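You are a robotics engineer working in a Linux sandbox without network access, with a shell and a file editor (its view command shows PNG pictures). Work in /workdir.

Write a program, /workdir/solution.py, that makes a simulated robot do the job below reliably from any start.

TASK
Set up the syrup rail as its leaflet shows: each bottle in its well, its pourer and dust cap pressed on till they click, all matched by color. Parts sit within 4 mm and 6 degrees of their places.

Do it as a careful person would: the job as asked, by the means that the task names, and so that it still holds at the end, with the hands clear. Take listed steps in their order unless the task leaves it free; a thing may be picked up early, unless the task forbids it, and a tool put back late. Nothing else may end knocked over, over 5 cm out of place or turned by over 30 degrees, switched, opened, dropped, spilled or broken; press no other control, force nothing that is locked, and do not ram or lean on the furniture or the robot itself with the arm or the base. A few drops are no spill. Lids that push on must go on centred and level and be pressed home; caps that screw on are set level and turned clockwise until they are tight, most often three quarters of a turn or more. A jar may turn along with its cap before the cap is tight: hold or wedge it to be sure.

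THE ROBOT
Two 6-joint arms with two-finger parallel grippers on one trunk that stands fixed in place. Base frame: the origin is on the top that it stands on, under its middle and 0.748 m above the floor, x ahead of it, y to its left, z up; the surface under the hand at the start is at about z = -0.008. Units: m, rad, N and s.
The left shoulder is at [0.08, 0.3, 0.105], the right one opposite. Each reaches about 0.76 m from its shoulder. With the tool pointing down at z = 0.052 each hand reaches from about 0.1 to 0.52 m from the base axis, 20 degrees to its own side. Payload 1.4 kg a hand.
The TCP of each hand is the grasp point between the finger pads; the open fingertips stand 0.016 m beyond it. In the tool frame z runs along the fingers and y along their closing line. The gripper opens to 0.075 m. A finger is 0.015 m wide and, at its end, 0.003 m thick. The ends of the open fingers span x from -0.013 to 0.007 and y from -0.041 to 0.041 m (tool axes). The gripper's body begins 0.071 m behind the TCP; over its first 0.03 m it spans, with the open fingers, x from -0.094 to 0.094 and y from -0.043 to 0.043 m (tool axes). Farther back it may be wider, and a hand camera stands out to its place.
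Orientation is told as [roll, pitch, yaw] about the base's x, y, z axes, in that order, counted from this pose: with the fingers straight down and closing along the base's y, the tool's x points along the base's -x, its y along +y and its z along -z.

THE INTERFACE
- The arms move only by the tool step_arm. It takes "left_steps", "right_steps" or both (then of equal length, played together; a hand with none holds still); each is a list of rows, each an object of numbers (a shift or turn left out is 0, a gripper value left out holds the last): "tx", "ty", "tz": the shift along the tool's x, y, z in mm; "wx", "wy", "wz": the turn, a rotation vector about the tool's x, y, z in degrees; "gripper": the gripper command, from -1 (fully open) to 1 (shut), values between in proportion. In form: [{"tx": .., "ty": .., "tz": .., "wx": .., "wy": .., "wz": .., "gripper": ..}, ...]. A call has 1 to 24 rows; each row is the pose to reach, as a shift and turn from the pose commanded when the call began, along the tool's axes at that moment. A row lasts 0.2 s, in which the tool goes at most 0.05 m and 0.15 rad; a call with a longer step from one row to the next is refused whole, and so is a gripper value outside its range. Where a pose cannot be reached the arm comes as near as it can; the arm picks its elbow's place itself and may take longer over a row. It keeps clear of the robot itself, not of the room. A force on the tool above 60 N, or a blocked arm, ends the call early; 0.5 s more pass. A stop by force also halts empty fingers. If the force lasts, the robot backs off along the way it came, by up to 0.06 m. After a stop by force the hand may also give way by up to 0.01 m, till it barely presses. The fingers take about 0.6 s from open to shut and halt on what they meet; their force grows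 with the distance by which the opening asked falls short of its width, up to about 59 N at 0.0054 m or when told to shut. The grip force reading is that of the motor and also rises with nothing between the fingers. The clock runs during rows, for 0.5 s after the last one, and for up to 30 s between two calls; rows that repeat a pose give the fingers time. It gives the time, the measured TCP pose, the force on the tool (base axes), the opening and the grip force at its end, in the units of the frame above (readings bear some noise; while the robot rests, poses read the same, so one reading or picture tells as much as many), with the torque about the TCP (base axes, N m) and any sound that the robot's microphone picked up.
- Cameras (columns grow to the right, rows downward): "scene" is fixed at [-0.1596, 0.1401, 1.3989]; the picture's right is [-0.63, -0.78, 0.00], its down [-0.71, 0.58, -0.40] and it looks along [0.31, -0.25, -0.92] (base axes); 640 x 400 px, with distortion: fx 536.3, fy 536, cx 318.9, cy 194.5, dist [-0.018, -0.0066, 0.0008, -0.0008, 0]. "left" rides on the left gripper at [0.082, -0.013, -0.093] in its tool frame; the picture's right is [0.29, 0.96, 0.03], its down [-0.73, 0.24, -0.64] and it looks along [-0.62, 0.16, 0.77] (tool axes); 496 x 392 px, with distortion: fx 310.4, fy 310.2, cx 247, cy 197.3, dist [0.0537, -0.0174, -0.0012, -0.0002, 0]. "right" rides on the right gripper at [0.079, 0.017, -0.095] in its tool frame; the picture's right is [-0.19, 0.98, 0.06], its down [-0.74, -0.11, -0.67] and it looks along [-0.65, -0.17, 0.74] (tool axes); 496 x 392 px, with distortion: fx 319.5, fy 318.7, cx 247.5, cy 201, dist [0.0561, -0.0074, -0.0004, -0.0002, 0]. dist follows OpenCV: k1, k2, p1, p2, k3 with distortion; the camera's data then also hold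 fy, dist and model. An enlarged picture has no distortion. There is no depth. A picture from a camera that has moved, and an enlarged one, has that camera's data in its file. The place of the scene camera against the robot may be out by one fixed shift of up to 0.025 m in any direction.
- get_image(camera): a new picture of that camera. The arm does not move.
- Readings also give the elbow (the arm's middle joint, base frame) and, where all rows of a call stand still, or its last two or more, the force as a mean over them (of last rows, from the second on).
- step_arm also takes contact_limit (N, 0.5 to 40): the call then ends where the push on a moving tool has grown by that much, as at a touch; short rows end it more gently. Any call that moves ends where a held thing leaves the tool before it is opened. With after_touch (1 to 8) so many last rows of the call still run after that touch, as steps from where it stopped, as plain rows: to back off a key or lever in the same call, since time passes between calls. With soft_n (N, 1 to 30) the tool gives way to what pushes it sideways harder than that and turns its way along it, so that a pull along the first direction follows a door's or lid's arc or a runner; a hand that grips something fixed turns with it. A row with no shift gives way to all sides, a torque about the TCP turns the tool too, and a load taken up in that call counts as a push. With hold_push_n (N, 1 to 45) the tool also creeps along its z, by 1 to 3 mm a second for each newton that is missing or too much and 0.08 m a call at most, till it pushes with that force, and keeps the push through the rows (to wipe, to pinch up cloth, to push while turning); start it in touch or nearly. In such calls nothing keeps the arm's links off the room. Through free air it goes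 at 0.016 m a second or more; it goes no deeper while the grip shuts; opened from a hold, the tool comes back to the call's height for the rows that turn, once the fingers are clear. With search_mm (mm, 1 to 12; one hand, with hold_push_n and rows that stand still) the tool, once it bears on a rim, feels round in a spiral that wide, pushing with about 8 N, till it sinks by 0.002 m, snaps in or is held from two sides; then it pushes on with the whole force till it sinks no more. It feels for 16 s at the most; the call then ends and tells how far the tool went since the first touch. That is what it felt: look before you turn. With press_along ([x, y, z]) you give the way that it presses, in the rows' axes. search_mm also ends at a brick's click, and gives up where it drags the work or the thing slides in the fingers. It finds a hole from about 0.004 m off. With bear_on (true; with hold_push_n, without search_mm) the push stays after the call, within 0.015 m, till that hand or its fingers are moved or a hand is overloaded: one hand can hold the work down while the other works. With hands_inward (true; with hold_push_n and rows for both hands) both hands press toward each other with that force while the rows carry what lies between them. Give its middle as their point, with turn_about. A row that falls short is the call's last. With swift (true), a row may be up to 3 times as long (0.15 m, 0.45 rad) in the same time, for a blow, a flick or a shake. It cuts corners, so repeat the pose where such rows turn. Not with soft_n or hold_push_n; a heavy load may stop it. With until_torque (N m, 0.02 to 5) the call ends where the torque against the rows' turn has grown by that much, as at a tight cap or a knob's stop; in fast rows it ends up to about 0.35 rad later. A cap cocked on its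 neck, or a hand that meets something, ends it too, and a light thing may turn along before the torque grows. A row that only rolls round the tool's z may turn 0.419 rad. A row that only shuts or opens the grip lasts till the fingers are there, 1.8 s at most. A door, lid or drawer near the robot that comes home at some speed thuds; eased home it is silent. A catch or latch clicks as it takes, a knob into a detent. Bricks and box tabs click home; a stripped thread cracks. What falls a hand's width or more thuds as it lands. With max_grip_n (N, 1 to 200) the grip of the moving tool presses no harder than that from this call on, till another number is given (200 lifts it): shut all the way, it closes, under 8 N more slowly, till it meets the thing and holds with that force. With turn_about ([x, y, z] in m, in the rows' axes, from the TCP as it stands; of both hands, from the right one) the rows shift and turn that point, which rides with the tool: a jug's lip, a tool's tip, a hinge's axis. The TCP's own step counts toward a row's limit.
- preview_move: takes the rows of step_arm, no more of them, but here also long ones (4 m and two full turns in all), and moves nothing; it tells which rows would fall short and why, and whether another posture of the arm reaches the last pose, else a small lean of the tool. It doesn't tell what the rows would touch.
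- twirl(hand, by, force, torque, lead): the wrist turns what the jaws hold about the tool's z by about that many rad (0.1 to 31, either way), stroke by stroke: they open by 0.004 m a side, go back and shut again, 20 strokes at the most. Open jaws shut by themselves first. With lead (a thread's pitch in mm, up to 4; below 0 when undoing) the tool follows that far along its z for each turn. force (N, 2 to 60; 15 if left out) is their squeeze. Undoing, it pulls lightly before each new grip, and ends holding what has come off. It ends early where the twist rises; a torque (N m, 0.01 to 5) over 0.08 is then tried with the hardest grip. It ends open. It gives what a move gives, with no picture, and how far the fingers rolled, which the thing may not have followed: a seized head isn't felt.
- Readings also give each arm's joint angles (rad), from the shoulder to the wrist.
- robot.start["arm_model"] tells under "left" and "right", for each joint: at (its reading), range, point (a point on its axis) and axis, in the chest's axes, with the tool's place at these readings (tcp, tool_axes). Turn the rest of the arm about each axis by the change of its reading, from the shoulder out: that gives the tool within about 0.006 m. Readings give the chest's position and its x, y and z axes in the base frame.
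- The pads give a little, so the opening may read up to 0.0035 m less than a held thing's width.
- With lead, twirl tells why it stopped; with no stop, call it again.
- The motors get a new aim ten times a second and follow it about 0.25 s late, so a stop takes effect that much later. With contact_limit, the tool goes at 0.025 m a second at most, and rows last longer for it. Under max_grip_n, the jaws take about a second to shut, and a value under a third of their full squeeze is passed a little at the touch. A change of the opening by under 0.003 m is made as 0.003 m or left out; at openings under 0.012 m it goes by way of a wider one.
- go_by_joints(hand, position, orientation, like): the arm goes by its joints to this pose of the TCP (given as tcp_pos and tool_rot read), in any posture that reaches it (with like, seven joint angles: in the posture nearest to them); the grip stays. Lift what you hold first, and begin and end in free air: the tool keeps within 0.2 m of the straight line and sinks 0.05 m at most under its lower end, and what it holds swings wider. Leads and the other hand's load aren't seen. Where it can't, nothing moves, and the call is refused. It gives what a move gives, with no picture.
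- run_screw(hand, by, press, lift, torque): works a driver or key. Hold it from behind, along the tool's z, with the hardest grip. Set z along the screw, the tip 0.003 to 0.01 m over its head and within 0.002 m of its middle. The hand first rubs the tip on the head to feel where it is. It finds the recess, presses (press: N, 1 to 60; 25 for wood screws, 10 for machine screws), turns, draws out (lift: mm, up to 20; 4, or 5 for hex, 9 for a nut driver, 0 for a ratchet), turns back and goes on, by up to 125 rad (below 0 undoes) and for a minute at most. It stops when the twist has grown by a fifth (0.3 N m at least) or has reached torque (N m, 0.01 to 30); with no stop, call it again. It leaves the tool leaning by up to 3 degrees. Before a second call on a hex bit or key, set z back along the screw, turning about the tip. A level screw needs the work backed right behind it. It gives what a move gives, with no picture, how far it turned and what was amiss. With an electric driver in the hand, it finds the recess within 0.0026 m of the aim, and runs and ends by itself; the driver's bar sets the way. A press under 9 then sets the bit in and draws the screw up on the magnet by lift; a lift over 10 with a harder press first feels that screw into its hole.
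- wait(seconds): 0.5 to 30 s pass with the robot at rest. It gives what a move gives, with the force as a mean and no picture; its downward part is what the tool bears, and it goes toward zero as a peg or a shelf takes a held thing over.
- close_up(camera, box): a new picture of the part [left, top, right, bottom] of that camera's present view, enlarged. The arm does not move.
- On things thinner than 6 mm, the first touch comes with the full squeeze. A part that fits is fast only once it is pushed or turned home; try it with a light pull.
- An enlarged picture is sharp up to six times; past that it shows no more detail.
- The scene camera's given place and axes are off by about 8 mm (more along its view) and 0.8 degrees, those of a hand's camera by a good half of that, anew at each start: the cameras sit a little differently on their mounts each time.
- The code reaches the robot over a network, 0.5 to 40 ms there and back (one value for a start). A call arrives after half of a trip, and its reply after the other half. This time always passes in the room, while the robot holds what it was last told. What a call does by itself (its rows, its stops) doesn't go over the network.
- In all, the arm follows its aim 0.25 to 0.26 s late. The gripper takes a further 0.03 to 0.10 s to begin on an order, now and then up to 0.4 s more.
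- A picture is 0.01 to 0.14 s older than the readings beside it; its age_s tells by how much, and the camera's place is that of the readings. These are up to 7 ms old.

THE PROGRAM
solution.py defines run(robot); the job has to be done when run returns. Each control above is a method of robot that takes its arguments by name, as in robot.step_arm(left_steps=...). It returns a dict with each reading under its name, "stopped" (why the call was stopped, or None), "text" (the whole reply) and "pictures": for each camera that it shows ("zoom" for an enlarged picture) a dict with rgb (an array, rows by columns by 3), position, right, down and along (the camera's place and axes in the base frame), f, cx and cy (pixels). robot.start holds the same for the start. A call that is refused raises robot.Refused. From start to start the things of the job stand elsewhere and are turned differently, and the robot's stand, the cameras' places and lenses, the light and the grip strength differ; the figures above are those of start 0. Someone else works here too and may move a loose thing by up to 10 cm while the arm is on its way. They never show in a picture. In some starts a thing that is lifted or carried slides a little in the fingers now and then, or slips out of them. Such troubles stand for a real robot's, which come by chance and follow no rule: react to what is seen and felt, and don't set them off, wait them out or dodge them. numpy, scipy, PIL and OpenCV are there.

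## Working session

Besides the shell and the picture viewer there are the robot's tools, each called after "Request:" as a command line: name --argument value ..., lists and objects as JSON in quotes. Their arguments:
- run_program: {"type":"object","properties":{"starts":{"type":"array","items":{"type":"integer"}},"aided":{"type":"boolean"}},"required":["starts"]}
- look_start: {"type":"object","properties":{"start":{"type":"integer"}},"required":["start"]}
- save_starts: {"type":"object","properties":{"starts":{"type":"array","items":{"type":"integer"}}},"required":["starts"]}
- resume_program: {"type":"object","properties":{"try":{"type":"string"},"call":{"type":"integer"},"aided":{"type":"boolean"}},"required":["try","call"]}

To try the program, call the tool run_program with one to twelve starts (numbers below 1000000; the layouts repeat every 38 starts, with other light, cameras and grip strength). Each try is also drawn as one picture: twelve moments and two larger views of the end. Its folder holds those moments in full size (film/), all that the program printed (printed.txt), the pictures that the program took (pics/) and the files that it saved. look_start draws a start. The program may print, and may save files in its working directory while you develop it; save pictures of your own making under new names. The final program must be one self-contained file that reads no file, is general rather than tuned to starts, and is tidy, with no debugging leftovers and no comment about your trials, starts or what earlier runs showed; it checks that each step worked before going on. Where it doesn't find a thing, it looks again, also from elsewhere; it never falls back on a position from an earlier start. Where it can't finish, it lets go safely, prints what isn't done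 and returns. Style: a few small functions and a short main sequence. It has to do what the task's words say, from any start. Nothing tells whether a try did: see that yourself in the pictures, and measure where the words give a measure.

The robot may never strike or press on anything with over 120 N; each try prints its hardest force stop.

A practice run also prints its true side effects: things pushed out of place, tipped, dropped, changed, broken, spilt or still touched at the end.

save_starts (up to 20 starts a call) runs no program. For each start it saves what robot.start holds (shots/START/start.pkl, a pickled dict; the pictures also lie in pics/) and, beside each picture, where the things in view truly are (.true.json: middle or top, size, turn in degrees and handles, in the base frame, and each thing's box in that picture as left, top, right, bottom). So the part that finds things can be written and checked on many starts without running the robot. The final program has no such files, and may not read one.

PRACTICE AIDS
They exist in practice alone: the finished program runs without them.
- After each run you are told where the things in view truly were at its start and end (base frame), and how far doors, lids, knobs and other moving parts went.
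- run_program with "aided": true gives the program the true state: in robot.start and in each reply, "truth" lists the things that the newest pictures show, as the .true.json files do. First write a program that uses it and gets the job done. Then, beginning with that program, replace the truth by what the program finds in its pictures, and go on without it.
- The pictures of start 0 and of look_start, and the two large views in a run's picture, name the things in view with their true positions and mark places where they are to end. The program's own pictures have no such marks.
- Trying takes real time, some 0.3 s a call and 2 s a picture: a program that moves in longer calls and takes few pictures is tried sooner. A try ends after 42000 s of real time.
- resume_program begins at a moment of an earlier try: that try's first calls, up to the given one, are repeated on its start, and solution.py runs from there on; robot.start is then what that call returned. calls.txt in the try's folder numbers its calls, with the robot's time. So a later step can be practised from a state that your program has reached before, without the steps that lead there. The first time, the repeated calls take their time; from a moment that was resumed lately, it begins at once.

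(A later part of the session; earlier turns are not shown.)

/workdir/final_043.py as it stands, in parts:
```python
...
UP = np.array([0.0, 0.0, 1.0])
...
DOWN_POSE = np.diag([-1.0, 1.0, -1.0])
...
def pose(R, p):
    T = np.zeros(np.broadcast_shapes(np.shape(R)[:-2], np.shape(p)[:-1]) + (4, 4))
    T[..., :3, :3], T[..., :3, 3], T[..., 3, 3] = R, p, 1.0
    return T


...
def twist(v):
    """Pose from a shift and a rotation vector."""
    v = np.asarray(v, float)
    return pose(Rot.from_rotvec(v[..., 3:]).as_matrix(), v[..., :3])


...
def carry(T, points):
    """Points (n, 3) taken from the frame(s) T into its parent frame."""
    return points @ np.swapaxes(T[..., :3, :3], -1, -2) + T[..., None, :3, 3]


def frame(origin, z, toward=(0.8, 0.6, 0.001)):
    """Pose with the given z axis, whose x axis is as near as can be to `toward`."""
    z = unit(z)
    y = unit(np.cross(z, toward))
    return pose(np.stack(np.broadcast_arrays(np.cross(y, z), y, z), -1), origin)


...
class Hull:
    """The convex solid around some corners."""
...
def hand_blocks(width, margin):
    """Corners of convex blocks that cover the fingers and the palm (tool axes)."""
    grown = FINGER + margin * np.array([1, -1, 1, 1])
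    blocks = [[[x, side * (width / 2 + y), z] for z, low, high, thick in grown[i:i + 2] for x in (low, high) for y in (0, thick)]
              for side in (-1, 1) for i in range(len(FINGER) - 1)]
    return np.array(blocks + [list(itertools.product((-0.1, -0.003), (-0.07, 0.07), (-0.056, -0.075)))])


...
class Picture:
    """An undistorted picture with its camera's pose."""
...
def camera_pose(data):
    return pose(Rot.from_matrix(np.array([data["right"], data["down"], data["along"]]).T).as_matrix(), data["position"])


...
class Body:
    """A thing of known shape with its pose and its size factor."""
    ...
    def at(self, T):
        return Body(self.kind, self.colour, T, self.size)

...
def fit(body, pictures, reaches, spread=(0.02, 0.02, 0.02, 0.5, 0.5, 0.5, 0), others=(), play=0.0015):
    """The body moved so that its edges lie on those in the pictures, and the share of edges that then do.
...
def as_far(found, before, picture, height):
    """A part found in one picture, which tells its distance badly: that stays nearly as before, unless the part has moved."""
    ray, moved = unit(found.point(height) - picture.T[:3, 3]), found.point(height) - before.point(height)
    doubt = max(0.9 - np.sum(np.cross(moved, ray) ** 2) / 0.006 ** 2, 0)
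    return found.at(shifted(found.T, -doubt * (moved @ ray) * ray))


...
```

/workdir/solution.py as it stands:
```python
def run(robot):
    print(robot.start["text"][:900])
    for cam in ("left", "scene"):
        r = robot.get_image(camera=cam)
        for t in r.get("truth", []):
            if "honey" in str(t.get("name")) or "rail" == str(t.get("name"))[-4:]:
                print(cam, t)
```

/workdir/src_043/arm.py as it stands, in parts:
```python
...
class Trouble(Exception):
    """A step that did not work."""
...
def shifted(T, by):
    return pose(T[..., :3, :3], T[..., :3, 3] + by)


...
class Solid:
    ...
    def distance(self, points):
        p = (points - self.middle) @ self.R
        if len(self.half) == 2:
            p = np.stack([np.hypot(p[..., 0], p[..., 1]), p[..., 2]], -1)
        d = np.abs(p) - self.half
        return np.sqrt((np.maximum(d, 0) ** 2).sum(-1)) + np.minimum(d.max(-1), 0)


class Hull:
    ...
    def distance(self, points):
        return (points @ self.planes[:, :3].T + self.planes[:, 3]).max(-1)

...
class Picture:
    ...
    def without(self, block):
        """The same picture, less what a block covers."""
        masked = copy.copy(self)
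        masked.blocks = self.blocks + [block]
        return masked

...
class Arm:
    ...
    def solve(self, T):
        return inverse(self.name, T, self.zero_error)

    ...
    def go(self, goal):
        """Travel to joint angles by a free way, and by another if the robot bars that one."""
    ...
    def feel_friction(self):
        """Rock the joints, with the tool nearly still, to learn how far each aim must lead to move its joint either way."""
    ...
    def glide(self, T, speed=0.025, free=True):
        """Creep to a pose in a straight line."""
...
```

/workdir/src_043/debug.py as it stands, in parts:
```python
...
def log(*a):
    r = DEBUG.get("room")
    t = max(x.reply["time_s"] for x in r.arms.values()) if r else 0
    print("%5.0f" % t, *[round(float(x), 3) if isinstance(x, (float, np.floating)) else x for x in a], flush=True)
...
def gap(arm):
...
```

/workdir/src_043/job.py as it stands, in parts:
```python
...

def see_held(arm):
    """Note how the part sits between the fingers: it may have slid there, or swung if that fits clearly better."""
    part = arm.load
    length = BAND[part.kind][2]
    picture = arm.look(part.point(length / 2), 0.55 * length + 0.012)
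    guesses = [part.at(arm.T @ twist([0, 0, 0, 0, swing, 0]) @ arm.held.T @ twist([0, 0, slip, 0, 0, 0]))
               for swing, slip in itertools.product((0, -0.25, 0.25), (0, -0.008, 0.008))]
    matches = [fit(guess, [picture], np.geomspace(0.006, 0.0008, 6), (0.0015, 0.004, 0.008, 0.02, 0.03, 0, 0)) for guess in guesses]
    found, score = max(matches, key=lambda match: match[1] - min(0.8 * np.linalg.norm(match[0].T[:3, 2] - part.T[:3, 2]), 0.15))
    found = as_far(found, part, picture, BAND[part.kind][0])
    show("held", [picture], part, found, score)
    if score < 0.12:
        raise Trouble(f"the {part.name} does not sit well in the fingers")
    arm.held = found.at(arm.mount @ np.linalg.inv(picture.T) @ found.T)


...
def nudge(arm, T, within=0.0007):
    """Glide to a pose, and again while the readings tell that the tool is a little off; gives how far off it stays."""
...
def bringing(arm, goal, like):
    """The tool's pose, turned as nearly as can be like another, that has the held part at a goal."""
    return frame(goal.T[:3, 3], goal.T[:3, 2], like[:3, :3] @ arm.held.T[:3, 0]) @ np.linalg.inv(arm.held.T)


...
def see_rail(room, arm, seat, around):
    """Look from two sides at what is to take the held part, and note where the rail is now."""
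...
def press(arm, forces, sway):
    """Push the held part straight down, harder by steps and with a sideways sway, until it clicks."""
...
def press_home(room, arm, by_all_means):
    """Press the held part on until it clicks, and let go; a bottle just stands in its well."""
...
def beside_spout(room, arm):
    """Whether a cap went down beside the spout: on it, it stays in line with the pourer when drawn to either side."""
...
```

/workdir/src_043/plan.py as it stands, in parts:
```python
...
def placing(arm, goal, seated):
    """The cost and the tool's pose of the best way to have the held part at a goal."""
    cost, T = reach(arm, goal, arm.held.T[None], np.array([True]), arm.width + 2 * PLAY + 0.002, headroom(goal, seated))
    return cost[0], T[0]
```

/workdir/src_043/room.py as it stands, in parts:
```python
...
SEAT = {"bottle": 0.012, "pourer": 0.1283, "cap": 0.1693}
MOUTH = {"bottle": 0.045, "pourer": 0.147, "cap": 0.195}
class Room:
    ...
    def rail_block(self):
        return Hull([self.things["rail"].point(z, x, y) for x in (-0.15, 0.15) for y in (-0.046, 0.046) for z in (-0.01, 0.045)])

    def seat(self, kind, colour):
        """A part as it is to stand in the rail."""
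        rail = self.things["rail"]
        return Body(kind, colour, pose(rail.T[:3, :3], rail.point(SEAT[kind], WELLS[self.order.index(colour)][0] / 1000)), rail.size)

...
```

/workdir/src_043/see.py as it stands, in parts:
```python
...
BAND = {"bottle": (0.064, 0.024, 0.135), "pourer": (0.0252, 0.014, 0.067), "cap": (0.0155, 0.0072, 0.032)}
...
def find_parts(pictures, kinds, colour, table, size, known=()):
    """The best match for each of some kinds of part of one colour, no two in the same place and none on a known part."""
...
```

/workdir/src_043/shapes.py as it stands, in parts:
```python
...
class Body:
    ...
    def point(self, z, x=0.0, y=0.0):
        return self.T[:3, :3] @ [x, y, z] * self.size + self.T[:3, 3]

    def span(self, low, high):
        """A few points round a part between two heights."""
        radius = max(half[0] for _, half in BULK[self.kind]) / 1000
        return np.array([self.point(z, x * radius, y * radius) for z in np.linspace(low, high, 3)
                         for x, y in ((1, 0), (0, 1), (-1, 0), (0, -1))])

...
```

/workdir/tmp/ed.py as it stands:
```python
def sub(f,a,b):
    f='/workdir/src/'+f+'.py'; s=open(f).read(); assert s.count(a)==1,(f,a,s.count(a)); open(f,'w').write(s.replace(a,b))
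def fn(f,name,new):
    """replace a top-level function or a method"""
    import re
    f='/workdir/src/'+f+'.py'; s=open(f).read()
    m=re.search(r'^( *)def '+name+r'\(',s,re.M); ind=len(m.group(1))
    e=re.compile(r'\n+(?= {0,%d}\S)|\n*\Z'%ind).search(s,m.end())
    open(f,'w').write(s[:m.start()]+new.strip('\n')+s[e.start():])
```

```bash
cd /workdir && cp final_043.py solution.py; ls runs/046_start2303/pics | tail -6; sed -n '/^class Picture/,/^def sample/p;/^def fit(/,/^# ----/p;/^def recognise/,/^# ----/p' final_043.py; sed -n '/^class Room/,/^def tour/p' final_043.py
```

```text
392_left.json
392_left.png
393_scene.json
393_scene.png
class Picture:
    """An undistorted picture with its camera's pose."""

    def __init__(self, data, T):
        self.rgb, self.f, self.centre, self.T = data["rgb"], data["f"], np.array([data["cx"], data["cy"]]), T
        self.blocks = []

    def without(self, block):
        """The same picture, less what a block covers."""
        masked = copy.copy(self)
        masked.blocks = self.blocks + [block]
        return masked

    def pixels(self, points):
        p = (points - self.T[:3, 3]) @ self.T[:3, :3]
        return self.f * p[..., :2] / np.maximum(p[..., 2:], 1e-4) + self.centre

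    def rays(self, pixels):
        d = (np.asarray(pixels, float) - self.centre) / self.f
        return unit(np.concatenate([d, np.ones_like(d[..., :1])], -1)) @ self.T[:3, :3].T


def camera_pose(data):
    return pose(Rot.from_matrix(np.array([data["right"], data["down"], data["along"]]).T).as_matrix(), data["position"])


def sample(image, pixels):
def fit(body, pictures, reaches, spread=(0.02, 0.02, 0.02, 0.5, 0.5, 0.5, 0), others=(), play=0.0015):
    """The body moved so that its edges lie on those in the pictures, and the share of edges that then do.

    `spread` tells how well its shift, turn (own axes) and size are known. All cameras but the last may be off by `play`."""
    scale = np.r_[spread, np.full(3 * len(pictures) - 3, play), 0, 0, 0]
    x = np.zeros(len(scale))
    moved = body.at(body.T)
    for reach in reaches:
        rows, misses, weights = [], [], []
        for i, picture in enumerate(pictures):
            own = slice(7 + 3 * i, 10 + 3 * i)
            seen = moved.at(shifted(moved.T, (x * scale)[own]))
            points, normals, miss, clear = edges(seen, picture, reach, others)
            arm = points - seen.T[:3, 3]
            J = np.zeros((len(points), len(x)))
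            J[:, :7] = np.c_[normals @ body.T[:3, :3], np.cross(arm, normals) @ body.T[:3, :3], (arm * normals).sum(1)]
            J[:, own] = normals
            rows.append(J * scale)
            misses.append(miss)
            weights.append(clear)
        J, miss, clear = np.concatenate(rows), np.concatenate(misses), np.concatenate(weights)
        change = np.zeros(len(x))
        for tolerance in reach * np.array([1, 0.5, 0.3, 0.25]):
            agreement = clear / (1 + ((miss - J @ change) / tolerance) ** 2) ** 2
            weighted = J.T * agreement / (0.5 * reach) ** 2
            change = np.linalg.solve(weighted @ J + np.eye(len(x)), weighted @ miss - x)
        x += change
        moved = Body(body.kind, body.colour, body.T @ twist((x * scale)[:6]), body.size * (1 + x[6] * scale[6]))
    return moved, agreement.sum() / (len(agreement) + 10)


def locate(body, pictures, reach, turn=(0, 0, 0), others=()):
    """The better `fit`: from where the body is, or after a search up to `reach` away."""
    return max((fit(guess, pictures, np.geomspace(0.22 * reach, 0.001, 4), [reach / 3] * 3 + [*turn, 0], others)
                for guess in (body, slide(body, pictures, reach, others))), key=lambda match: match[1])


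# ---------------------------------------------------------------- calibration on the leaflet's print
def recognise(kind, colour, size, near, pictures):
    """The pose of a part whose coloured band is near a place, standing or lying, and how well it fits."""
    height, radius, _ = BAND[kind]
    eyes, across = [near], [0.02 * np.eye(3)]
    for picture in pictures:
        eye = picture.T[:3, 3]
        rays, spans = blobs(picture, colour)
        if len(rays):
            ray = rays[np.argmin(np.abs(np.log(spans * np.sum((near - eye) ** 2) / PATCH[kind]))
                                 + np.log(np.sum(np.cross(rays, near - eye) ** 2, 1) + 0.3 * PATCH[kind]))]
            eyes.append(eye)
            across.append(np.eye(3) - np.outer(ray, ray))

    def guess(axis):
        bulge = 0.8 * radius * (kind == "bottle") * unit(np.cross(axis, np.cross(eyes - near, axis)))
        place = np.linalg.solve(sum(across), np.einsum("nij,nj->i", across, eyes - bulge))
        return Body(kind, colour, frame(place - height * size * axis, axis), size)

    turns = np.arange(16) * np.pi / 8
    guesses = [guess(axis) for axis in unit(np.r_[[UP], np.c_[np.cos(turns), np.sin(turns), 0 * turns + 0.1 * (kind == "pourer")]])]
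    middle = guesses[0].point(height)
    guesses[1:] = sorted(guesses[1:], key=lambda body: -sum(resemblance(body, p, middle) for p in pictures))
    reaches = np.sqrt(radius / 0.014) * np.array([0.005, 0.004, 0.003, 0.002, 0.0012, 0.0012])

    def refined(body):
        body, score = fit(body, pictures, reaches)
        stable = kind == "cap" or body.T[2, 2] > -0.8
        return body, stable * score * np.mean([resemblance(body, p, middle) for p in pictures])

    best = max((refined(body) for body in guesses[:4]), key=lambda found: found[1])
    flipped = refined(best[0].at(best[0].T @ twist([0, 0, 2 * height * size, np.pi, 0, 0])))
    return max(best, flipped, key=lambda found: found[1])


def sightings(pictures, colour, table, known):
    """Places on the table where the pictures agree on a patch of a colour, with its area, those pictures and how far they agree."""
    eyes, rays, spans, owner = [], [], [], []
    for i, picture in enumerate(pictures):
        eye = picture.T[:3, 3]
        ray, span = blobs(picture, colour)
        far = (table + 0.02 - eye[2]) / np.minimum(ray[:, 2], -0.01)
        good = (far < 0.9) & (np.abs(np.log(span * far ** 2 / 0.0007)) < 2.3) & in_sight(picture, eye + far[:, None] * ray, known)
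        eyes += [eye] * good.sum()
        owner += [i] * good.sum()
        rays += list(ray[good])
        spans += list(span[good])
    if not rays:
        return []
    eyes, rays, spans, owner = map(np.array, (eyes, rays, spans, owner))
    places = np.concatenate([eyes + (table + z - eyes[:, 2:]) / rays[:, 2:] * rays for z in (0.014, 0.005, 0.024, 0.035, 0.05, 0.062, 0.075)])
    ways = places[:, None] - eyes
    areas = spans * (ways ** 2).sum(-1)
    near = np.exp(-(np.cross(ways, rays) ** 2).sum(-1) / (0.007 ** 2 + 0.15 * areas))
    visible = np.array([in_sight(picture, places, known) for picture in pictures]).T
    found = []
    for _ in range(8):
        votes = np.array([(near * (owner == i)).max(1) for i in range(len(pictures))]).T
        best = np.argmax((votes - 0.3 * visible).sum(1))
        witnesses = [p for p, vote in zip(pictures, votes[best]) if vote > 0.2]
        if not witnesses:
            break
        witnesses.sort(key=lambda p: -np.linalg.norm((p.T[:3, 3] - places[best]) * [1.5, 1.5, 1]))
        used = near[best] > 0.15
        agreement = votes[best].sum() / (1 + np.maximum(votes[best], visible[best]).sum())
        found.append((places[best], np.percentile(areas[best, used], 80), witnesses[-3:], agreement))
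        near[:, used] = 0
    return found


def find_parts(pictures, kinds, colour, table, size, known=()):
    """The best match for each of some kinds of part of one colour, no two in the same place and none on a known part."""
    known = [part.swollen() for part in known]
    matches = []
    for place, area, witnesses, agreement in sightings(pictures, colour, table, known):
        for kind in (kind for kind in kinds if 0.15 < area / PATCH[kind] < 2.5):
            body, score = recognise(kind, colour, size, place, witnesses)
            score *= max(in_sight(picture, body.span(0, BAND[kind][2])).mean() for picture in witnesses)
            score *= np.exp(-((body.lowest()[2] - table - 0.006) / 0.03) ** 2)
            if score > 0.05:
                matches.append((score * agreement, body, place))
    parts, taken = {}, []
    for _, body, place in sorted(matches, key=lambda match: -match[0]):
        if body.kind not in parts and all(np.linalg.norm(place - other) > 0.017 for other in taken):
            parts[body.kind] = body
            taken.append(place)
    return list(parts.values())


# ---------------------------------------------------------------- recognising the rail and the board
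class Room:
    """The arms, and where the things stand. Until it has been looked over, all that lies low counts as filled."""

    def __init__(self, robot):
        self.table, self.surveyed, self.bare, self.worktop = 0.0, False, None, None
        self.leaflet = Hull([[x, y, z] for y in (-0.55, 0.55) for x, z in ((0.39, 0), (0.54, 0.26), (0.95, 0.26), (0.95, 0))])
        self.things, self.heaps, self.doubted, self.order = {}, [], [], None
        # Parts, as (kind, colour), that were let go in their seats, that are taken to be there now, and that are home.
        self.entered, self.placed, self.done = set(), set(), set()
        self.arms = {name: Arm(robot, name, self) for name in SIDE}

    def fixtures(self):
        """The robot's post and feet, the leaflet and the cloth."""
        feet = [Solid(np.eye(4), [0.06, y, 0], [0.04, 0.1, 0.022]) for y in (-0.3, 0.3)] + [Solid(np.eye(4), [0, 0, 0], [0.055, 0.04])]
        return feet + [rod(np.zeros(3), np.array([-0.1, 0, 0.6]), 0.06), self.leaflet] + self.heaps

    def solids(self, arm, skip=(), planning=False):
        """All that an arm must keep clear of; in planning, the other arm counts as parked."""
        solids = [Solid(np.eye(4), [0, 0, self.table - 1.003], [3, 3, 1])] + self.fixtures()
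        if not self.surveyed and "unknown" not in skip:
            solids.append(Solid(np.eye(4), [0.6, 0, 0], [0.52, 1.5, 0.15 if len(self.done) <= len(COLOURS) else 0.2]))
        solids += [solid for other in self.arms.values() if other is not arm for solid in other.solids(PARK if planning else other.q)]
        return solids + [solid for name, thing in self.things.items() if name not in skip for solid in thing.solids()]

    def settled(self):
        """Names of the things that are not to be picked up."""
        return ["rail", "board"] + [f"{colour} {kind}" for kind, colour in self.placed]

    def rail_block(self):
        return Hull([self.things["rail"].point(z, x, y) for x in (-0.15, 0.15) for y in (-0.046, 0.046) for z in (-0.01, 0.045)])

    def seat(self, kind, colour):
        """A part as it is to stand in the rail."""
        rail = self.things["rail"]
        return Body(kind, colour, pose(rail.T[:3, :3], rail.point(SEAT[kind], WELLS[self.order.index(colour)][0] / 1000)), rail.size)

    def put(self, thing):
        """Note where a thing is; what stands in the rail goes with it."""
        self.things[thing.name] = thing
        if thing.kind == "rail":
            for kind, colour in self.placed:
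                self.put(self.seat(kind, colour))

    def follow(self, part):
        """Shift the rail to where a part that stands in it was just seen."""
        rail = self.things["rail"]
        self.put(rail.at(shifted(rail.T, part.T[:3, 3] - self.seat(part.kind, part.colour).T[:3, 3])))

    def reset_commands(self):
        """A stop of either arm changes the commanded pose of both."""
        for arm in self.arms.values():
            arm.reset_command()

    def work_with(self, arm):
        """Have any other arm out of the way."""
        for other in self.arms.values():
            if other is not arm:
                other.park()

    def level(self, thing):
        """Take the table's height from a thing that was just seen resting on it or on the board."""
        foot = thing.T[:3, 3] if thing.kind == "rail" else thing.lowest()
        board = self.things.get("board")
        on_board = board and (np.abs(carry(np.linalg.inv(board.T), foot[None])[0, :2]) < np.array([0.12, 0.1]) * board.size).all()
        table = foot[2] - (0.008 * board.size if on_board else 0)
        if abs(table - self.things["rail"].T[2, 3]) < 0.018:
            self.table = table
            if board:
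                board.T[2, 3] = table - 0.002


def tour(arm, postures):
```

```bash
cd /workdir && cat > tmp/sw.py <<'E'
import sys, json, glob, itertools
sys.path.insert(0, '.')
from final_043 import *
from PIL import Image
def load(p):
    d = json.load(open(p[:-3] + 'json')); rgb = np.array(Image.open(p).convert('RGB'))
    if d.get('dist'):
        K = np.array([[d['f'], 0, d['cx']], [0, d.get('fy', d['f']), d['cy']], [0, 0, 1]]); K2 = K.copy(); K2[1, 1] = d['f']
        rgb = cv2.undistort(rgb, K, np.array(d['dist']), None, K2)
    d['rgb'] = rgb
    return Picture(d, camera_pose(d))
d0 = json.load(open('runs/045_start2303/pics/000_left.json'))
mount = pose(Rot.from_matrix(np.array([[0.29, 0.96, 0.03], [-0.73, 0.24, -0.64], [-0.62, 0.16, 0.77]]).T).as_matrix(), [0.082, -0.013, -0.093])
p0 = load('runs/045_start2303/pics/384_zoom.png')
p1 = load(glob.glob('runs/046_start2303/pics/*_left.png')[-1])
T1 = pose(Rot.from_euler('xyz', [0.002, -0.455, -0.045]).as_matrix() @ DOWN_POSE, [0.3573, 0.0726, 0.1362])
mount = np.linalg.inv(T1) @ p1.T
def held_fit(held, picture):
    T = picture.T @ np.linalg.inv(mount)
    picture.blocks = [Hull(carry(T, b)) for b in hand_blocks(0.0483, 0.0015)]
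    part = held.at(T @ held.T)
    guesses = [part.at(T @ twist([0, 0, 0, 0, swing, 0]) @ held.T @ twist([0, 0, slip, 0, 0, 0]))
               for swing, slip in itertools.product((0, -0.25, 0.25), (0, -0.008, 0.008))]
    matches = [fit(g, [picture], np.geomspace(0.006, 0.0008, 6), (0.0015, 0.004, 0.008, 0.02, 0.03, 0, 0)) for g in guesses]
    print('   ', [(round(float(np.degrees(m.T[0, 2])), 1), round(float(s), 2)) for m, s in matches])
    found, score = max(matches, key=lambda m: m[1] - min(0.8 * np.linalg.norm(m[0].T[:3, 2] - part.T[:3, 2]), 0.15))
    found = as_far(found, part, picture, 0.064)
    print('axis deg', np.degrees(found.T[:2, 2]).round(1), 'foot', found.T[:3, 3].round(4), 'score', round(score, 2))
    return found.at(np.linalg.inv(T) @ found.T)
held = Body('bottle', 'yellow', np.linalg.inv(T1) @ frame([0.3573, 0.0726, 0.1362 - 0.082], UP, T1[:3, 2] * 0 - T1[:3, 0]), 1.08)
held = held.at(frame(held.T[:3, 3] * [1, 0, 1], held.T[:3, 2] * [1, 0, 1], [0, 1, 0]))
for _ in range(3): held = held_fit(held, p0)
for r in ('046', '047', '048'):
    print(r); held = held_fit(held, load(sorted(glob.glob(f'runs/{r}_start2303/pics/*_left.png'))[-1]))
E
python tmp/sw.py; sed -n '/^def frame/,/^def flat/p' final_043.py; cat tmp/sum.py | head -40; grep -h "above \[" runs/03[47]_*/printed.txt | awk '{print $3,$4,$5}' | head -3; python - <<'E'
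import glob,re,collections
C=collections.defaultdict(list)
for f in glob.glob('runs/03[0-47]_*/printed.txt'):
    kind=None;n=0
    for l in open(f):
        m=re.search(r'held \w+ (bottle|pourer|cap)',l)
        if m:
            if n: C[kind].append(n)
            kind=m.group(1); n=0
        if '  above' in l: n+=1
    if n: C[kind].append(n)
for k,v in C.items(): print(k,sorted(collections.Counter(v).items()))
E
```

```text
    [(2.7, 0.15), (1.7, 0.43), (3.0, 0.14), (-10.8, 0.11), (-10.8, 0.09), (-11.5, 0.05), (17.1, 0.09), (17.4, 0.11), (16.9, 0.05)]
axis deg [ 1.7 -0.9] foot [0.3491 0.0719 0.0495] score 0.43
    [(1.6, 0.43), (1.6, 0.42), (1.6, 0.43), (-12.5, 0.08), (-12.8, 0.07), (-12.0, 0.08), (16.1, 0.11), (16.1, 0.08), (16.0, 0.1)]
axis deg [ 1.6 -0.9] foot [0.3492 0.0719 0.0495] score 0.43
    [(1.6, 0.43), (1.6, 0.42), (1.6, 0.43), (-12.7, 0.09), (-12.8, 0.07), (-12.0, 0.08), (16.0, 0.11), (16.1, 0.08), (15.9, 0.1)]
axis deg [ 1.6 -0.9] foot [0.3493 0.0719 0.0495] score 0.43
046
    [(-0.8, 0.15), (-0.3, 0.16), (-0.3, 0.15), (-15.7, 0.07), (-15.3, 0.06), (-15.5, 0.04), (12.8, 0.12), (11.4, 0.15), (12.8, 0.13)]
axis deg [-0.3 -0.8] foot [0.3578 0.0744 0.0404] score 0.16
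047
    [(0.3, 0.09), (0.2, 0.09), (0.1, 0.08), (-14.6, 0.05), (-14.0, 0.05), (-14.0, 0.03), (13.2, 0.4), (14.4, 0.15), (13.2, 0.4)]
axis deg [13.2 -0.9] foot [0.3425 0.069  0.0396] score 0.4
048
    [(16.7, 0.04), (16.8, 0.04), (16.7, 0.03), (2.5, 0.05), (3.1, 0.02), (2.9, 0.02), (29.5, 0.05), (29.4, 0.05), (29.6, 0.03)]
axis deg [16.8 -2.7] foot [0.3226 0.0726 0.0032] score 0.04
def frame(origin, z, toward=(0.8, 0.6, 0.001)):
    """Pose with the given z axis, whose x axis is as near as can be to `toward`."""
    z = unit(z)
    y = unit(np.cross(z, toward))
    return pose(np.stack(np.broadcast_arrays(np.cross(y, z), y, z), -1), origin)


def flat(x, y, z, yaw):
import sys,glob,re,collections
# one line per try: moves and troubles
for d in sorted(glob.glob(f'/workdir/runs/{sys.argv[1]}*')):
    L=[l.strip() for l in open(d+'/printed.txt') if l.strip()]; out=[]; last=''; pecks=0; force=''
    for l in L:
        w=l.split()
        if m:=re.search(r'\[(\d+)\] (\w+) ',l): last=m.group(1)
        if ' MOVE ' in l: out.append(f"|{last}:{w[3][0]}{w[4][0]}{w[5][0].upper()}{float(w[7]):.0f}/{w[9]}"+('' if 'seat' in l else '>')); pecks=0
        elif 'TROUBLE' in l: out.append('!'+last+' '+' '.join(w[2:])[-34:]+'! ')
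        elif ' above ' in l:
            pecks+=1
            if pecks>1: out.append('p')
        elif ' pressed ' in l and force: out.append(f' {force}{float(w[2]):.0f}'); force=''
        elif 'heard' in l:
            if 'snap' in l or 'click' in l: force='*'
            else: out.append(' '+w[-1].upper())
        elif ' found ' in l: out.append(f' S{len(w)-2}')
        elif ' END ' in l: out.append(f' END {w[3]} {w[0]}s')
        elif 'Error' in l or 'Refused' in l: out.append(' '+l[:80])
    print(d.split('/')[-1],''.join(out))
[0 0] [-1.603
[0 0] [-0.259
[0 0] [-0.529
bottle [(1, 178), (2, 12), (4, 1), (6, 1), (13, 1)]
pourer [(1, 187), (2, 4)]
cap [(1, 183), (2, 5), (4, 1)]
```

```bash
cd /workdir && sed -i 's/itertools.product((0, -0.25, 0.25), (0/itertools.product(np.linspace(-0.25, 0.25, 7), (0/; s/^    print(.   ., \[.*$//' tmp/sw.py && python tmp/sw.py; cat tmp/ed.py build.sh; sed -n '/^def enter/,/^# ----/p' src/job.py; sed -n '/^def loose_parts/,/^def find_rail/p' src/room.py; sed -n '/^class Hull/,/^def rod/p' final_043.py; sed -n '/^def placing/,/^# ---/p' final_043.py
```

```text
axis deg [ 1.7 -0.9] foot [0.3491 0.0719 0.0495] score 0.43
axis deg [ 1.6 -0.9] foot [0.3492 0.0719 0.0495] score 0.43
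axis deg [ 1.6 -0.9] foot [0.3493 0.0719 0.0495] score 0.43
046
axis deg [ 4.7 -1.5] foot [0.3519 0.0754 0.0407] score 0.36
047
axis deg [13.2 -0.9] foot [0.3425 0.069  0.0396] score 0.4
048
axis deg [16.7 -1.3] foot [0.3238 0.073  0.0056] score 0.05
def sub(f,a,b):
    f='/workdir/src/'+f+'.py'; s=open(f).read(); assert s.count(a)==1,(f,a,s.count(a)); open(f,'w').write(s.replace(a,b))
def fn(f,name,new):
    """replace a top-level function or a method"""
    import re
    f='/workdir/src/'+f+'.py'; s=open(f).read()
    m=re.search(r'^( *)def '+name+r'\(',s,re.M); ind=len(m.group(1))
    e=re.compile(r'\n+(?= {0,%d}\S)|\n*\Z'%ind).search(s,m.end())
    open(f,'w').write(s[:m.start()]+new.strip('\n')+s[e.start():])
#!/bin/bash
# usage: build.sh extra...   (development build with logging)
cd /workdir; F="src/kin.py src/arm.py src/shapes.py src/calib.py src/see.py src/room.py"
for f in plan job; do [ -f src/$f.py ] && F="$F src/$f.py"; done
cat $F src/debug.py "$@" > solution.py && python3 -m py_compile solution.py
def enter(room, arm, home, depth):
    """Lower the held part into its opening, trying round about where it lands on the rim; tells whether it went in."""
    toward = frame(UP, UP, home[:3, 2] - home[:3, 0])[:3, :2] / 1000
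    for offset in TRIES[:5 if arm.held.kind == "cap" else None]:
        nudge(arm, shifted(home, toward @ offset + (depth + 0.005) * UP))
        log("  above", np.array(offset), (arm.T[:3, 3] - home[:3, 3] - depth * UP) * 1000, gap(arm))
        arm.glide(shifted(home, toward @ offset + (depth - 0.016) * UP), free=False)
        log("  down", (arm.T[:3, 3] - home[:3, 3] - depth * UP) * 1000, gap(arm))
        if arm.T[2, 3] - home[2, 3] > depth - 0.007:
            press(arm, [3.0], 2.5)
            log("  swayed", (arm.T[:3, 3] - home[:3, 3] - depth * UP) * 1000, gap(arm))
        if arm.T[2, 3] - home[2, 3] < depth - 0.007:
            arm.glide(shifted(arm.T, (home[2, 3] - arm.T[2, 3] - 0.004) * UP), free=False)
            press(arm, [4.0], 1.5)
            log("  lowered", (arm.T[:3, 3] - home[:3, 3]) * 1000, gap(arm))
            down = -0.0075 < arm.T[2, 3] - home[2, 3] < 0.009
            if arm.clicked or down and not (arm.held.kind == "cap" and beside_spout(room, arm)):
                return True
        arm.glide(shifted(arm.T, (home[2, 3] - arm.T[2, 3] + depth + 0.008) * UP), free=False)
    return False


def seat_part(room, arm):
    """Bring the held part over its seat, put it in and press it home."""
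    part = arm.held.kind, arm.held.colour
    depth = (MOUTH[part[0]] - SEAT[part[0]]) * arm.held.size
    cost, like = placing(arm, room.seat(*part), True)
    if cost > 15:
        raise Trouble(f"the {arm.held.name} is held askew")
    over = lambda: arm.solve(shifted(bringing(arm, room.seat(*part), like), (depth + 0.016) * UP))[0]
    for _ in range(2):
        see_rail(room, arm, room.seat(*part), over())
        arm.go(over())
        arm.feel_friction()
        arm.glide(shifted(aim(room, arm, like), (depth + 0.007) * UP))
        if enter(room, arm, aim(room, arm, like), depth):
            break
    else:
        arm.shunned.append(arm.solve(like)[0])
        raise Trouble(f"the {arm.held.name} does not go in")
    press_home(room, arm, by_all_means=False)


# ---------------------------------------------------------------- the job
def loose_parts(room, pictures, colour):
    """The parts of one colour that the pictures show outside the rail."""
    rail = room.things["rail"]
    pictures = [picture.without(room.rail_block()) for picture in pictures]
    placed, parts = [room.seat(kind, colour) for kind in BAND if (kind, colour) in room.placed], []
    for kinds in (["bottle"], ["pourer", "cap"]):
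        kinds = [kind for kind in kinds if (kind, colour) not in room.placed]
        doubted = [part for part in room.doubted if part.colour == colour and part.kind in kinds]
        parts += find_parts(pictures, kinds, colour, room.table, rail.size, placed + parts + doubted)
    return parts


def find_rail(room, pictures):
class Hull:
    """The convex solid around some corners."""

    def __init__(self, corners):
        self.planes = np.unique(ConvexHull(corners).equations.round(7), axis=0)
        self.middle, self.radius = np.mean(corners, 0), np.inf

    def distance(self, points):
        return (points @ self.planes[:, :3].T + self.planes[:, 3]).max(-1)

    def hides(self, eye, points):
        closing = (points - eye) @ self.planes[:, :3].T + 1e-15
        cut = -(self.planes[:, :3] @ eye + self.planes[:, 3]) / closing
        return np.where(closing < 0, cut, 0).max(-1) < np.where(closing > 0, cut, 1).min(-1)


def rod(a, b, radius):
def placing(arm, goal, seated):
    """The cost and the tool's pose of the best way to have the held part at a goal."""
    cost, T = reach(arm, goal, arm.held.T[None], np.array([True]), arm.width + 2 * PLAY + 0.002, headroom(goal, seated))
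    return cost[0], T[0]


# ---------------------------------------------------------------- looking closely
```

```bash
cd /workdir && cat > tmp/e49.py <<'E'
import sys; sys.path.insert(0,'tmp')
from ed import *
import glob
where=[f.split('/')[-1][:-3] for f in glob.glob('src/*.py') if 'def see_held' in open(f).read()]
print(where)
sub([w for w in where if w in('job','plan')][0],'''    guesses = [part.at(arm.T @ twist([0, 0, 0, 0, swing, 0]) @ arm.held.T @ twist([0, 0, slip, 0, 0, 0]))
               for swing, slip in itertools.product((0, -0.25, 0.25), (0, -0.008, 0.008))]
''','''    swings = np.linspace(-0.25, 0.25, 7 if part.kind == "bottle" else 3)
    guesses = [part.at(arm.T @ twist([0, 0, 0, 0, swing, 0]) @ arm.held.T @ twist([0, 0, slip, 0, 0, 0]))
               for swing, slip in itertools.product(swings, (0, -0.008, 0.008))]
''')
fn('job','enter','''
def tipped(arm):
    """Whether a bottle has swung over in the fingers, which lets the hand sink just as if it went in."""
    if arm.held.kind != "bottle":
        return False
    with contextlib.suppress(Trouble):
        see_held(arm)
        log("  tilt", np.degrees(np.arccos(arm.load.T[2, 2])))
        return arm.load.T[2, 2] < np.cos(0.12)
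    return True


def sink(room, arm, home, depth):
    """Lower the held part toward the tool's pose that has it home; tells whether it went in and all the way down."""
    height = lambda: arm.T[2, 3] - home[2, 3]
    nudge(arm, shifted(home, (depth + 0.005) * UP))
    log("  above", (arm.T[:3, 3] - home[:3, 3] - depth * UP) * 1000, gap(arm))
    arm.glide(shifted(home, (depth - 0.016) * UP), free=False)
    log("  down", (arm.T[:3, 3] - home[:3, 3] - depth * UP) * 1000, gap(arm))
    if height() > depth - 0.007:
        press(arm, [3.0], 2.5)
        log("  swayed", (arm.T[:3, 3] - home[:3, 3] - depth * UP) * 1000, gap(arm))
    if height() > depth - 0.007 or tipped(arm):
        return False
    arm.glide(shifted(arm.T, -(height() + 0.004) * UP), free=False)
    press(arm, [4.0], 1.5)
    log("  lowered", (arm.T[:3, 3] - home[:3, 3]) * 1000, gap(arm))
    return arm.clicked or -0.0075 < height() < 0.009 and not (beside_spout(room, arm) if arm.held.kind == "cap" else tipped(arm))


def enter(room, arm, like, depth):
    """Put the held part into its opening, trying round about where it lands on the rim; tells whether it went in."""
    home = first = aim(room, arm, like)
    toward = frame(UP, UP, home[:3, 2] - home[:3, 0])[:3, :2] / 1000
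    for offset in TRIES[:5 if arm.held.kind == "cap" else None]:
        if sink(room, arm, shifted(home, toward @ offset), depth):
            return True
        arm.glide(shifted(arm.T, (home[2, 3] - arm.T[2, 3] + depth + 0.008) * UP), free=False)
        # The rim may have swung the part in the fingers.
        see_held(arm)
        home = bringing(arm, room.seat(arm.held.kind, arm.held.colour), like)
        log("  swung", np.degrees(np.linalg.norm(home[:3, 2] - first[:3, 2])))
        if np.linalg.norm(home[:3, 2] - first[:3, 2]) > 0.2:
            break
    return False
''')
fn('job','seat_part','''
def seat_part(room, arm):
    """Bring the held part over its seat, put it in and press it home."""
    part = arm.held.kind, arm.held.colour
    depth = (MOUTH[part[0]] - SEAT[part[0]]) * arm.held.size
    over = lambda like: arm.solve(shifted(bringing(arm, room.seat(*part), like), (depth + 0.016) * UP))[0]
    for _ in range(2):
        cost, like = placing(arm, room.seat(*part), True)
        if cost > 15:
            raise Trouble(f"the {arm.held.name} is held askew")
        see_rail(room, arm, room.seat(*part), over(like))
        arm.go(over(like))
        arm.feel_friction()
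        arm.glide(shifted(aim(room, arm, like), (depth + 0.007) * UP))
        if enter(room, arm, like, depth):
            break
    else:
        arm.shunned.append(arm.solve(like)[0])
        raise Trouble(f"the {arm.held.name} does not go in")
    press_home(room, arm, by_all_means=False)
''')
fn('room','loose_parts','''
def loose_parts(room, pictures, colour):
    """The loose parts of one colour that the pictures show on the table or, failing that, on the rail."""
    rail, block = room.things["rail"], room.rail_block()
    pictures = [picture.without(block) for picture in pictures]
    placed, parts = [room.seat(kind, colour) for kind in BAND if (kind, colour) in room.placed], []
    for kinds in (["bottle"], ["pourer", "cap"]):
        kinds = [kind for kind in kinds if (kind, colour) not in room.placed]
        known = placed + [part for part in room.doubted if part.colour == colour and part.kind in kinds]
        parts += find_parts(pictures, kinds, colour, room.table, rail.size, known + parts)
        missing = [kind for kind in kinds if (kind, colour) not in room.entered and all(part.kind != kind for part in parts)]
        if missing:
            higher = find_parts(pictures, missing, colour, rail.point(0.03)[2], rail.size, known + parts)
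            parts += [part for part in higher if block.distance(part.span(0, BAND[part.kind][2])).min() < 0.035]
    return parts
''')
E
python tmp/e49.py && cat > tmp/exp17.py <<'E'


TRIES[:0] = [(4, 0), (4, 0)]
_install = install
def install(room, kind):
    if kind == "bottle":
        _install(room, kind)
E
./build.sh tmp/exp17.py; grep -n "^def \|^class " src/debug.py
```

```text
['job']
6:def log(*a):
10:def plain(x):
16:def revive(x):
25:def keep(name, x): pickle.dump(plain(x), open(name + ".pkl", "wb"))
26:def fetch(path): return revive(pickle.load(open(path, "rb")))
29:def short(n):
32:class Spy:
45:def _spy_init(self, robot): DEBUG["spy"] = Spy(robot); _init(self, DEBUG["spy"])
47:def middle_of(b): return b.point(BAND[b.kind][2] / 2 if b.kind in BAND else 0.0225)
48:def show(tag, pictures, before, found, score):
54:def gap(arm):
65:def log_move(move, part):
70:def finish(room):
73:def attach(robot, path):
78:def _trouble(self, *a): Exception.__init__(self, *a); log("  raised", type(self).__name__, *a)
81:def _back_out(self): log("BACK OUT", self.T[:3, 3], self.clearance(self.q[None])); _back(self); log("  out at", self.T[:3, 3], self.clearance(self.q[None]))
```

Request:
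run_program --starts '[2303,2292,2300,2304]' --aided true

```text
start 2303: the program ran to its end; ended at 620 s after 465 calls; force stops 0; side effects: none; picture: runs/049_start2303/film.png
truly, at the start (base frame, m): syrup rail middle [0.353, 0.103, 0.02], turned -82.0 degrees; mint bottle middle [0.514, 0.405, 0.019], turned -86.0 degrees; grenadine bottle middle [0.101, 0.45, 0.019], turned 95.0 degrees; honey bottle middle [0.214, 0.373, 0.077], turned -96.0 degrees; curacao bottle middle [0.326, 0.489, 0.077], turned -109.0 degrees; green pourer middle [0.479, -0.207, 0.019], turned -95.0 degrees; green dust cap middle [0.352, -0.151, 0.012], turned -136.0 degrees; red pourer middle [0.478, -0.062, 0.019], turned 111.0 degrees; red dust cap middle [0.387, -0.28, 0.012], turned 167.0 degrees; yellow pourer middle [0.511, -0.272, 0.019], turned -139.0 degrees; yellow dust cap middle [0.307, -0.106, 0.012], turned 145.0 degrees; blue pourer middle [0.448, -0.164, 0.041], turned 14.0 degrees; blue dust cap middle [0.315, -0.247, 0.012], turned -107.0 degrees; pourer board middle [0.401, -0.206, 0.011], turned -78.0 degrees; syrup bottle board middle [0.313, 0.386, 0.004], turned -87.0 degrees; syrup rail leaflet middle [0.611, 0.134, 0.119], turned -82.0 degrees
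truly, at the end (base frame, m): syrup rail middle [0.353, 0.103, 0.02], turned -82.0 degrees; mint bottle middle [0.337, 0.214, 0.081], turned -99.0 degrees; grenadine bottle middle [0.346, 0.139, 0.081], turned -49.0 degrees; honey bottle middle [0.357, 0.065, 0.081], turned 149.0 degrees; curacao bottle middle [0.367, -0.01, 0.081], turned -171.0 degrees; green pourer middle [0.479, -0.207, 0.019], turned -95.0 degrees; green dust cap middle [0.352, -0.151, 0.012], turned -136.0 degrees; red pourer middle [0.478, -0.062, 0.019], turned 111.0 degrees; red dust cap middle [0.387, -0.28, 0.012], turned 167.0 degrees; yellow pourer middle [0.511, -0.272, 0.019], turned -139.0 degrees; yellow dust cap middle [0.307, -0.106, 0.012], turned 145.0 degrees; blue pourer middle [0.448, -0.164, 0.041], turned 14.0 degrees; blue dust cap middle [0.315, -0.247, 0.012], turned -107.0 degrees; folded green t-shirt middle [0.236, -0.578, 0.024]; folded green t-shirt middle [0.236, -0.57, 0.005]; syrup bottle board middle [0.313, 0.386, 0.004], turned -87.0 degrees

start 2292: the program ran to its end; ended at 729 s after 553 calls; force stops 0; side effects: none; picture: runs/049_start2292/film.png
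truly, at the start (base frame, m): syrup rail middle [0.268, -0.145, 0.021], turned -53.0 degrees; mint bottle middle [0.337, 0.144, 0.075], turned -30.0 degrees; grenadine bottle middle [0.425, 0.03, 0.075], turned 13.0 degrees; honey bottle middle [0.172, 0.072, 0.022], turned 83.0 degrees; curacao bottle middle [0.527, 0.264, 0.02], turned -4.0 degrees; green pourer middle [0.236, -0.518, 0.021], turned -2.0 degrees; green dust cap middle [0.121, -0.442, 0.009], turned -165.0 degrees; red pourer middle [0.261, -0.405, 0.041], turned -141.0 degrees; red dust cap middle [0.138, -0.534, 0.013], turned 71.0 degrees; yellow pourer middle [0.244, -0.598, 0.02], turned -154.0 degrees; blue pourer middle [0.372, -0.443, 0.012], turned 40.0 degrees; blue dust cap middle [0.184, -0.498, 0.022], turned -132.0 degrees; syrup rail leaflet middle [0.558, -0.163, 0.123], turned -97.0 degrees; syrup bottle board middle [0.381, 0.087, 0.006], turned -97.0 degrees; pourer board middle [0.234, -0.489, 0.012], turned -90.0 degrees
truly, at the end (base frame, m): syrup rail middle [0.268, -0.145, 0.021], turned -53.0 degrees; mint bottle middle [0.206, -0.061, 0.079], turned -83.0 degrees; grenadine bottle middle [0.248, -0.117, 0.079], turned 94.0 degrees; honey bottle middle [0.29, -0.174, 0.079], turned -40.0 degrees; curacao bottle middle [0.332, -0.231, 0.079], turned -147.0 degrees; green pourer middle [0.236, -0.518, 0.021], turned -2.0 degrees; green dust cap middle [0.121, -0.442, 0.009], turned -165.0 degrees; red pourer middle [0.261, -0.405, 0.041], turned -141.0 degrees; red dust cap middle [0.138, -0.534, 0.013], turned 71.0 degrees; blue pourer middle [0.372, -0.443, 0.012], turned 40.0 degrees; blue dust cap middle [0.184, -0.498, 0.022], turned -132.0 degrees; pourer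 board middle [0.234, -0.489, 0.012], turned -90.0 degrees; folded green t-shirt middle [0.007, -0.74, 0.026]; folded green t-shirt middle [0.016, -0.74, 0.008]

start 2300: the program ran to its end; ended at 662 s after 486 calls; force stops 0; side effects: none; picture: runs/049_start2300/film.png
truly, at the start (base frame, m): syrup rail middle [0.308, -0.145, 0.014], turned 99.0 degrees; mint bottle middle [0.35, 0.148, 0.07], turned -124.0 degrees; grenadine bottle middle [0.276, 0.19, 0.07], turned 130.0 degrees; honey bottle middle [0.122, 0.096, 0.014], turned 91.0 degrees; curacao bottle middle [0.403, 0.249, 0.07], turned 34.0 degrees; green pourer middle [0.423, -0.489, 0.013], turned -124.0 degrees; green dust cap middle [0.27, -0.424, 0.006], turned -83.0 degrees; red pourer middle [0.42, -0.386, 0.035], turned -117.0 degrees; red dust cap middle [0.239, -0.519, 0.006], turned -79.0 degrees; yellow pourer middle [0.388, -0.6, 0.013], turned 112.0 degrees; yellow dust cap middle [0.284, -0.336, 0.006], turned -56.0 degrees; blue pourer middle [0.453, -0.392, 0.013], turned -134.0 degrees; blue dust cap middle [0.298, -0.47, 0.006], turned 127.0 degrees; syrup bottle board middle [0.333, 0.141, -0.001], turned -86.0 degrees; pourer board middle [0.352, -0.468, 0.005], turned -100.0 degrees; folded green t-shirt middle [0.182, -0.775, 0.019]
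truly, at the end (base frame, m): syrup rail middle [0.308, -0.145, 0.014], turned 99.0 degrees; mint bottle middle [0.326, -0.256, 0.074], turned 104.0 degrees; grenadine bottle middle [0.314, -0.183, 0.074], turned 149.0 degrees; honey bottle middle [0.303, -0.108, 0.074], turned -110.0 degrees; curacao bottle middle [0.291, -0.037, 0.074], turned -75.0 degrees; green pourer middle [0.423, -0.489, 0.013], turned -124.0 degrees; green dust cap middle [0.27, -0.424, 0.006], turned -83.0 degrees; red pourer middle [0.42, -0.386, 0.035], turned -117.0 degrees; red dust cap middle [0.239, -0.519, 0.006], turned -79.0 degrees; yellow pourer middle [0.388, -0.6, 0.013], turned 112.0 degrees; yellow dust cap middle [0.284, -0.336, 0.006], turned -56.0 degrees; blue pourer middle [0.453, -0.392, 0.013], turned -134.0 degrees; blue dust cap middle [0.298, -0.47, 0.006], turned 127.0 degrees; pourer board middle [0.352, -0.468, 0.005], turned -100.0 degrees; folded green t-shirt middle [0.182, -0.775, 0.019]; folded green t-shirt middle [0.188, -0.77, 0.0]

start 2304: the program ran to its end; ended at 586 s after 466 calls; force stops 0; side effects: none; picture: runs/049_start2304/film.png
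truly, at the start (base frame, m): syrup rail middle [0.425, -0.035, 0.013], turned -83.0 degrees; mint bottle middle [0.336, 0.198, 0.062], turned 158.0 degrees; grenadine bottle middle [0.196, 0.213, 0.062], turned 145.0 degrees; honey bottle middle [0.263, 0.097, 0.055], turned 27.0 degrees; curacao bottle middle [0.406, 0.311, 0.055], turned -149.0 degrees; green pourer middle [0.454, -0.329, 0.031], turned -5.0 degrees; green dust cap middle [0.374, -0.328, 0.006], turned 76.0 degrees; red pourer middle [0.479, -0.205, 0.012], turned 166.0 degrees; red dust cap middle [0.412, -0.408, 0.006], turned 131.0 degrees; yellow dust cap middle [0.294, -0.27, -0.002], turned 150.0 degrees; blue pourer middle [0.514, -0.281, 0.005], turned 56.0 degrees; blue dust cap middle [0.361, -0.393, 0.006], turned 155.0 degrees; pourer board middle [0.422, -0.324, 0.005], turned -78.0 degrees; syrup bottle board middle [0.283, 0.237, -0.001], turned -81.0 degrees; syrup rail leaflet middle [0.585, 0.081, 0.121], turned -80.0 degrees; folded green t-shirt middle [0.324, -0.691, 0.001]
truly, at the end (base frame, m): syrup rail middle [0.425, -0.035, 0.013], turned -83.0 degrees; mint bottle middle [0.415, 0.061, 0.066], turned 85.0 degrees; grenadine bottle middle [0.422, -0.002, 0.066], turned 142.0 degrees; honey bottle middle [0.429, -0.067, 0.066], turned 117.0 degrees; curacao bottle middle [0.437, -0.131, 0.066], turned -154.0 degrees; green pourer middle [0.454, -0.329, 0.031], turned -5.0 degrees; green dust cap middle [0.374, -0.328, 0.006], turned 76.0 degrees; red pourer middle [0.479, -0.205, 0.012], turned 166.0 degrees; red dust cap middle [0.412, -0.408, 0.006], turned 131.0 degrees; yellow pourer middle [0.554, -0.432, 0.005], turned 170.0 degrees; yellow dust cap middle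 [0.294, -0.27, -0.002], turned 150.0 degrees; blue pourer middle [0.514, -0.281, 0.005], turned 56.0 degrees; blue dust cap middle [0.361, -0.393, 0.006], turned 155.0 degrees; folded green t-shirt middle [0.325, -0.7, 0.02]; folded green t-shirt middle [0.324, -0.691, 0.001]; syrup bottle board middle [0.283, 0.237, -0.001], turned -81.0 degrees
```

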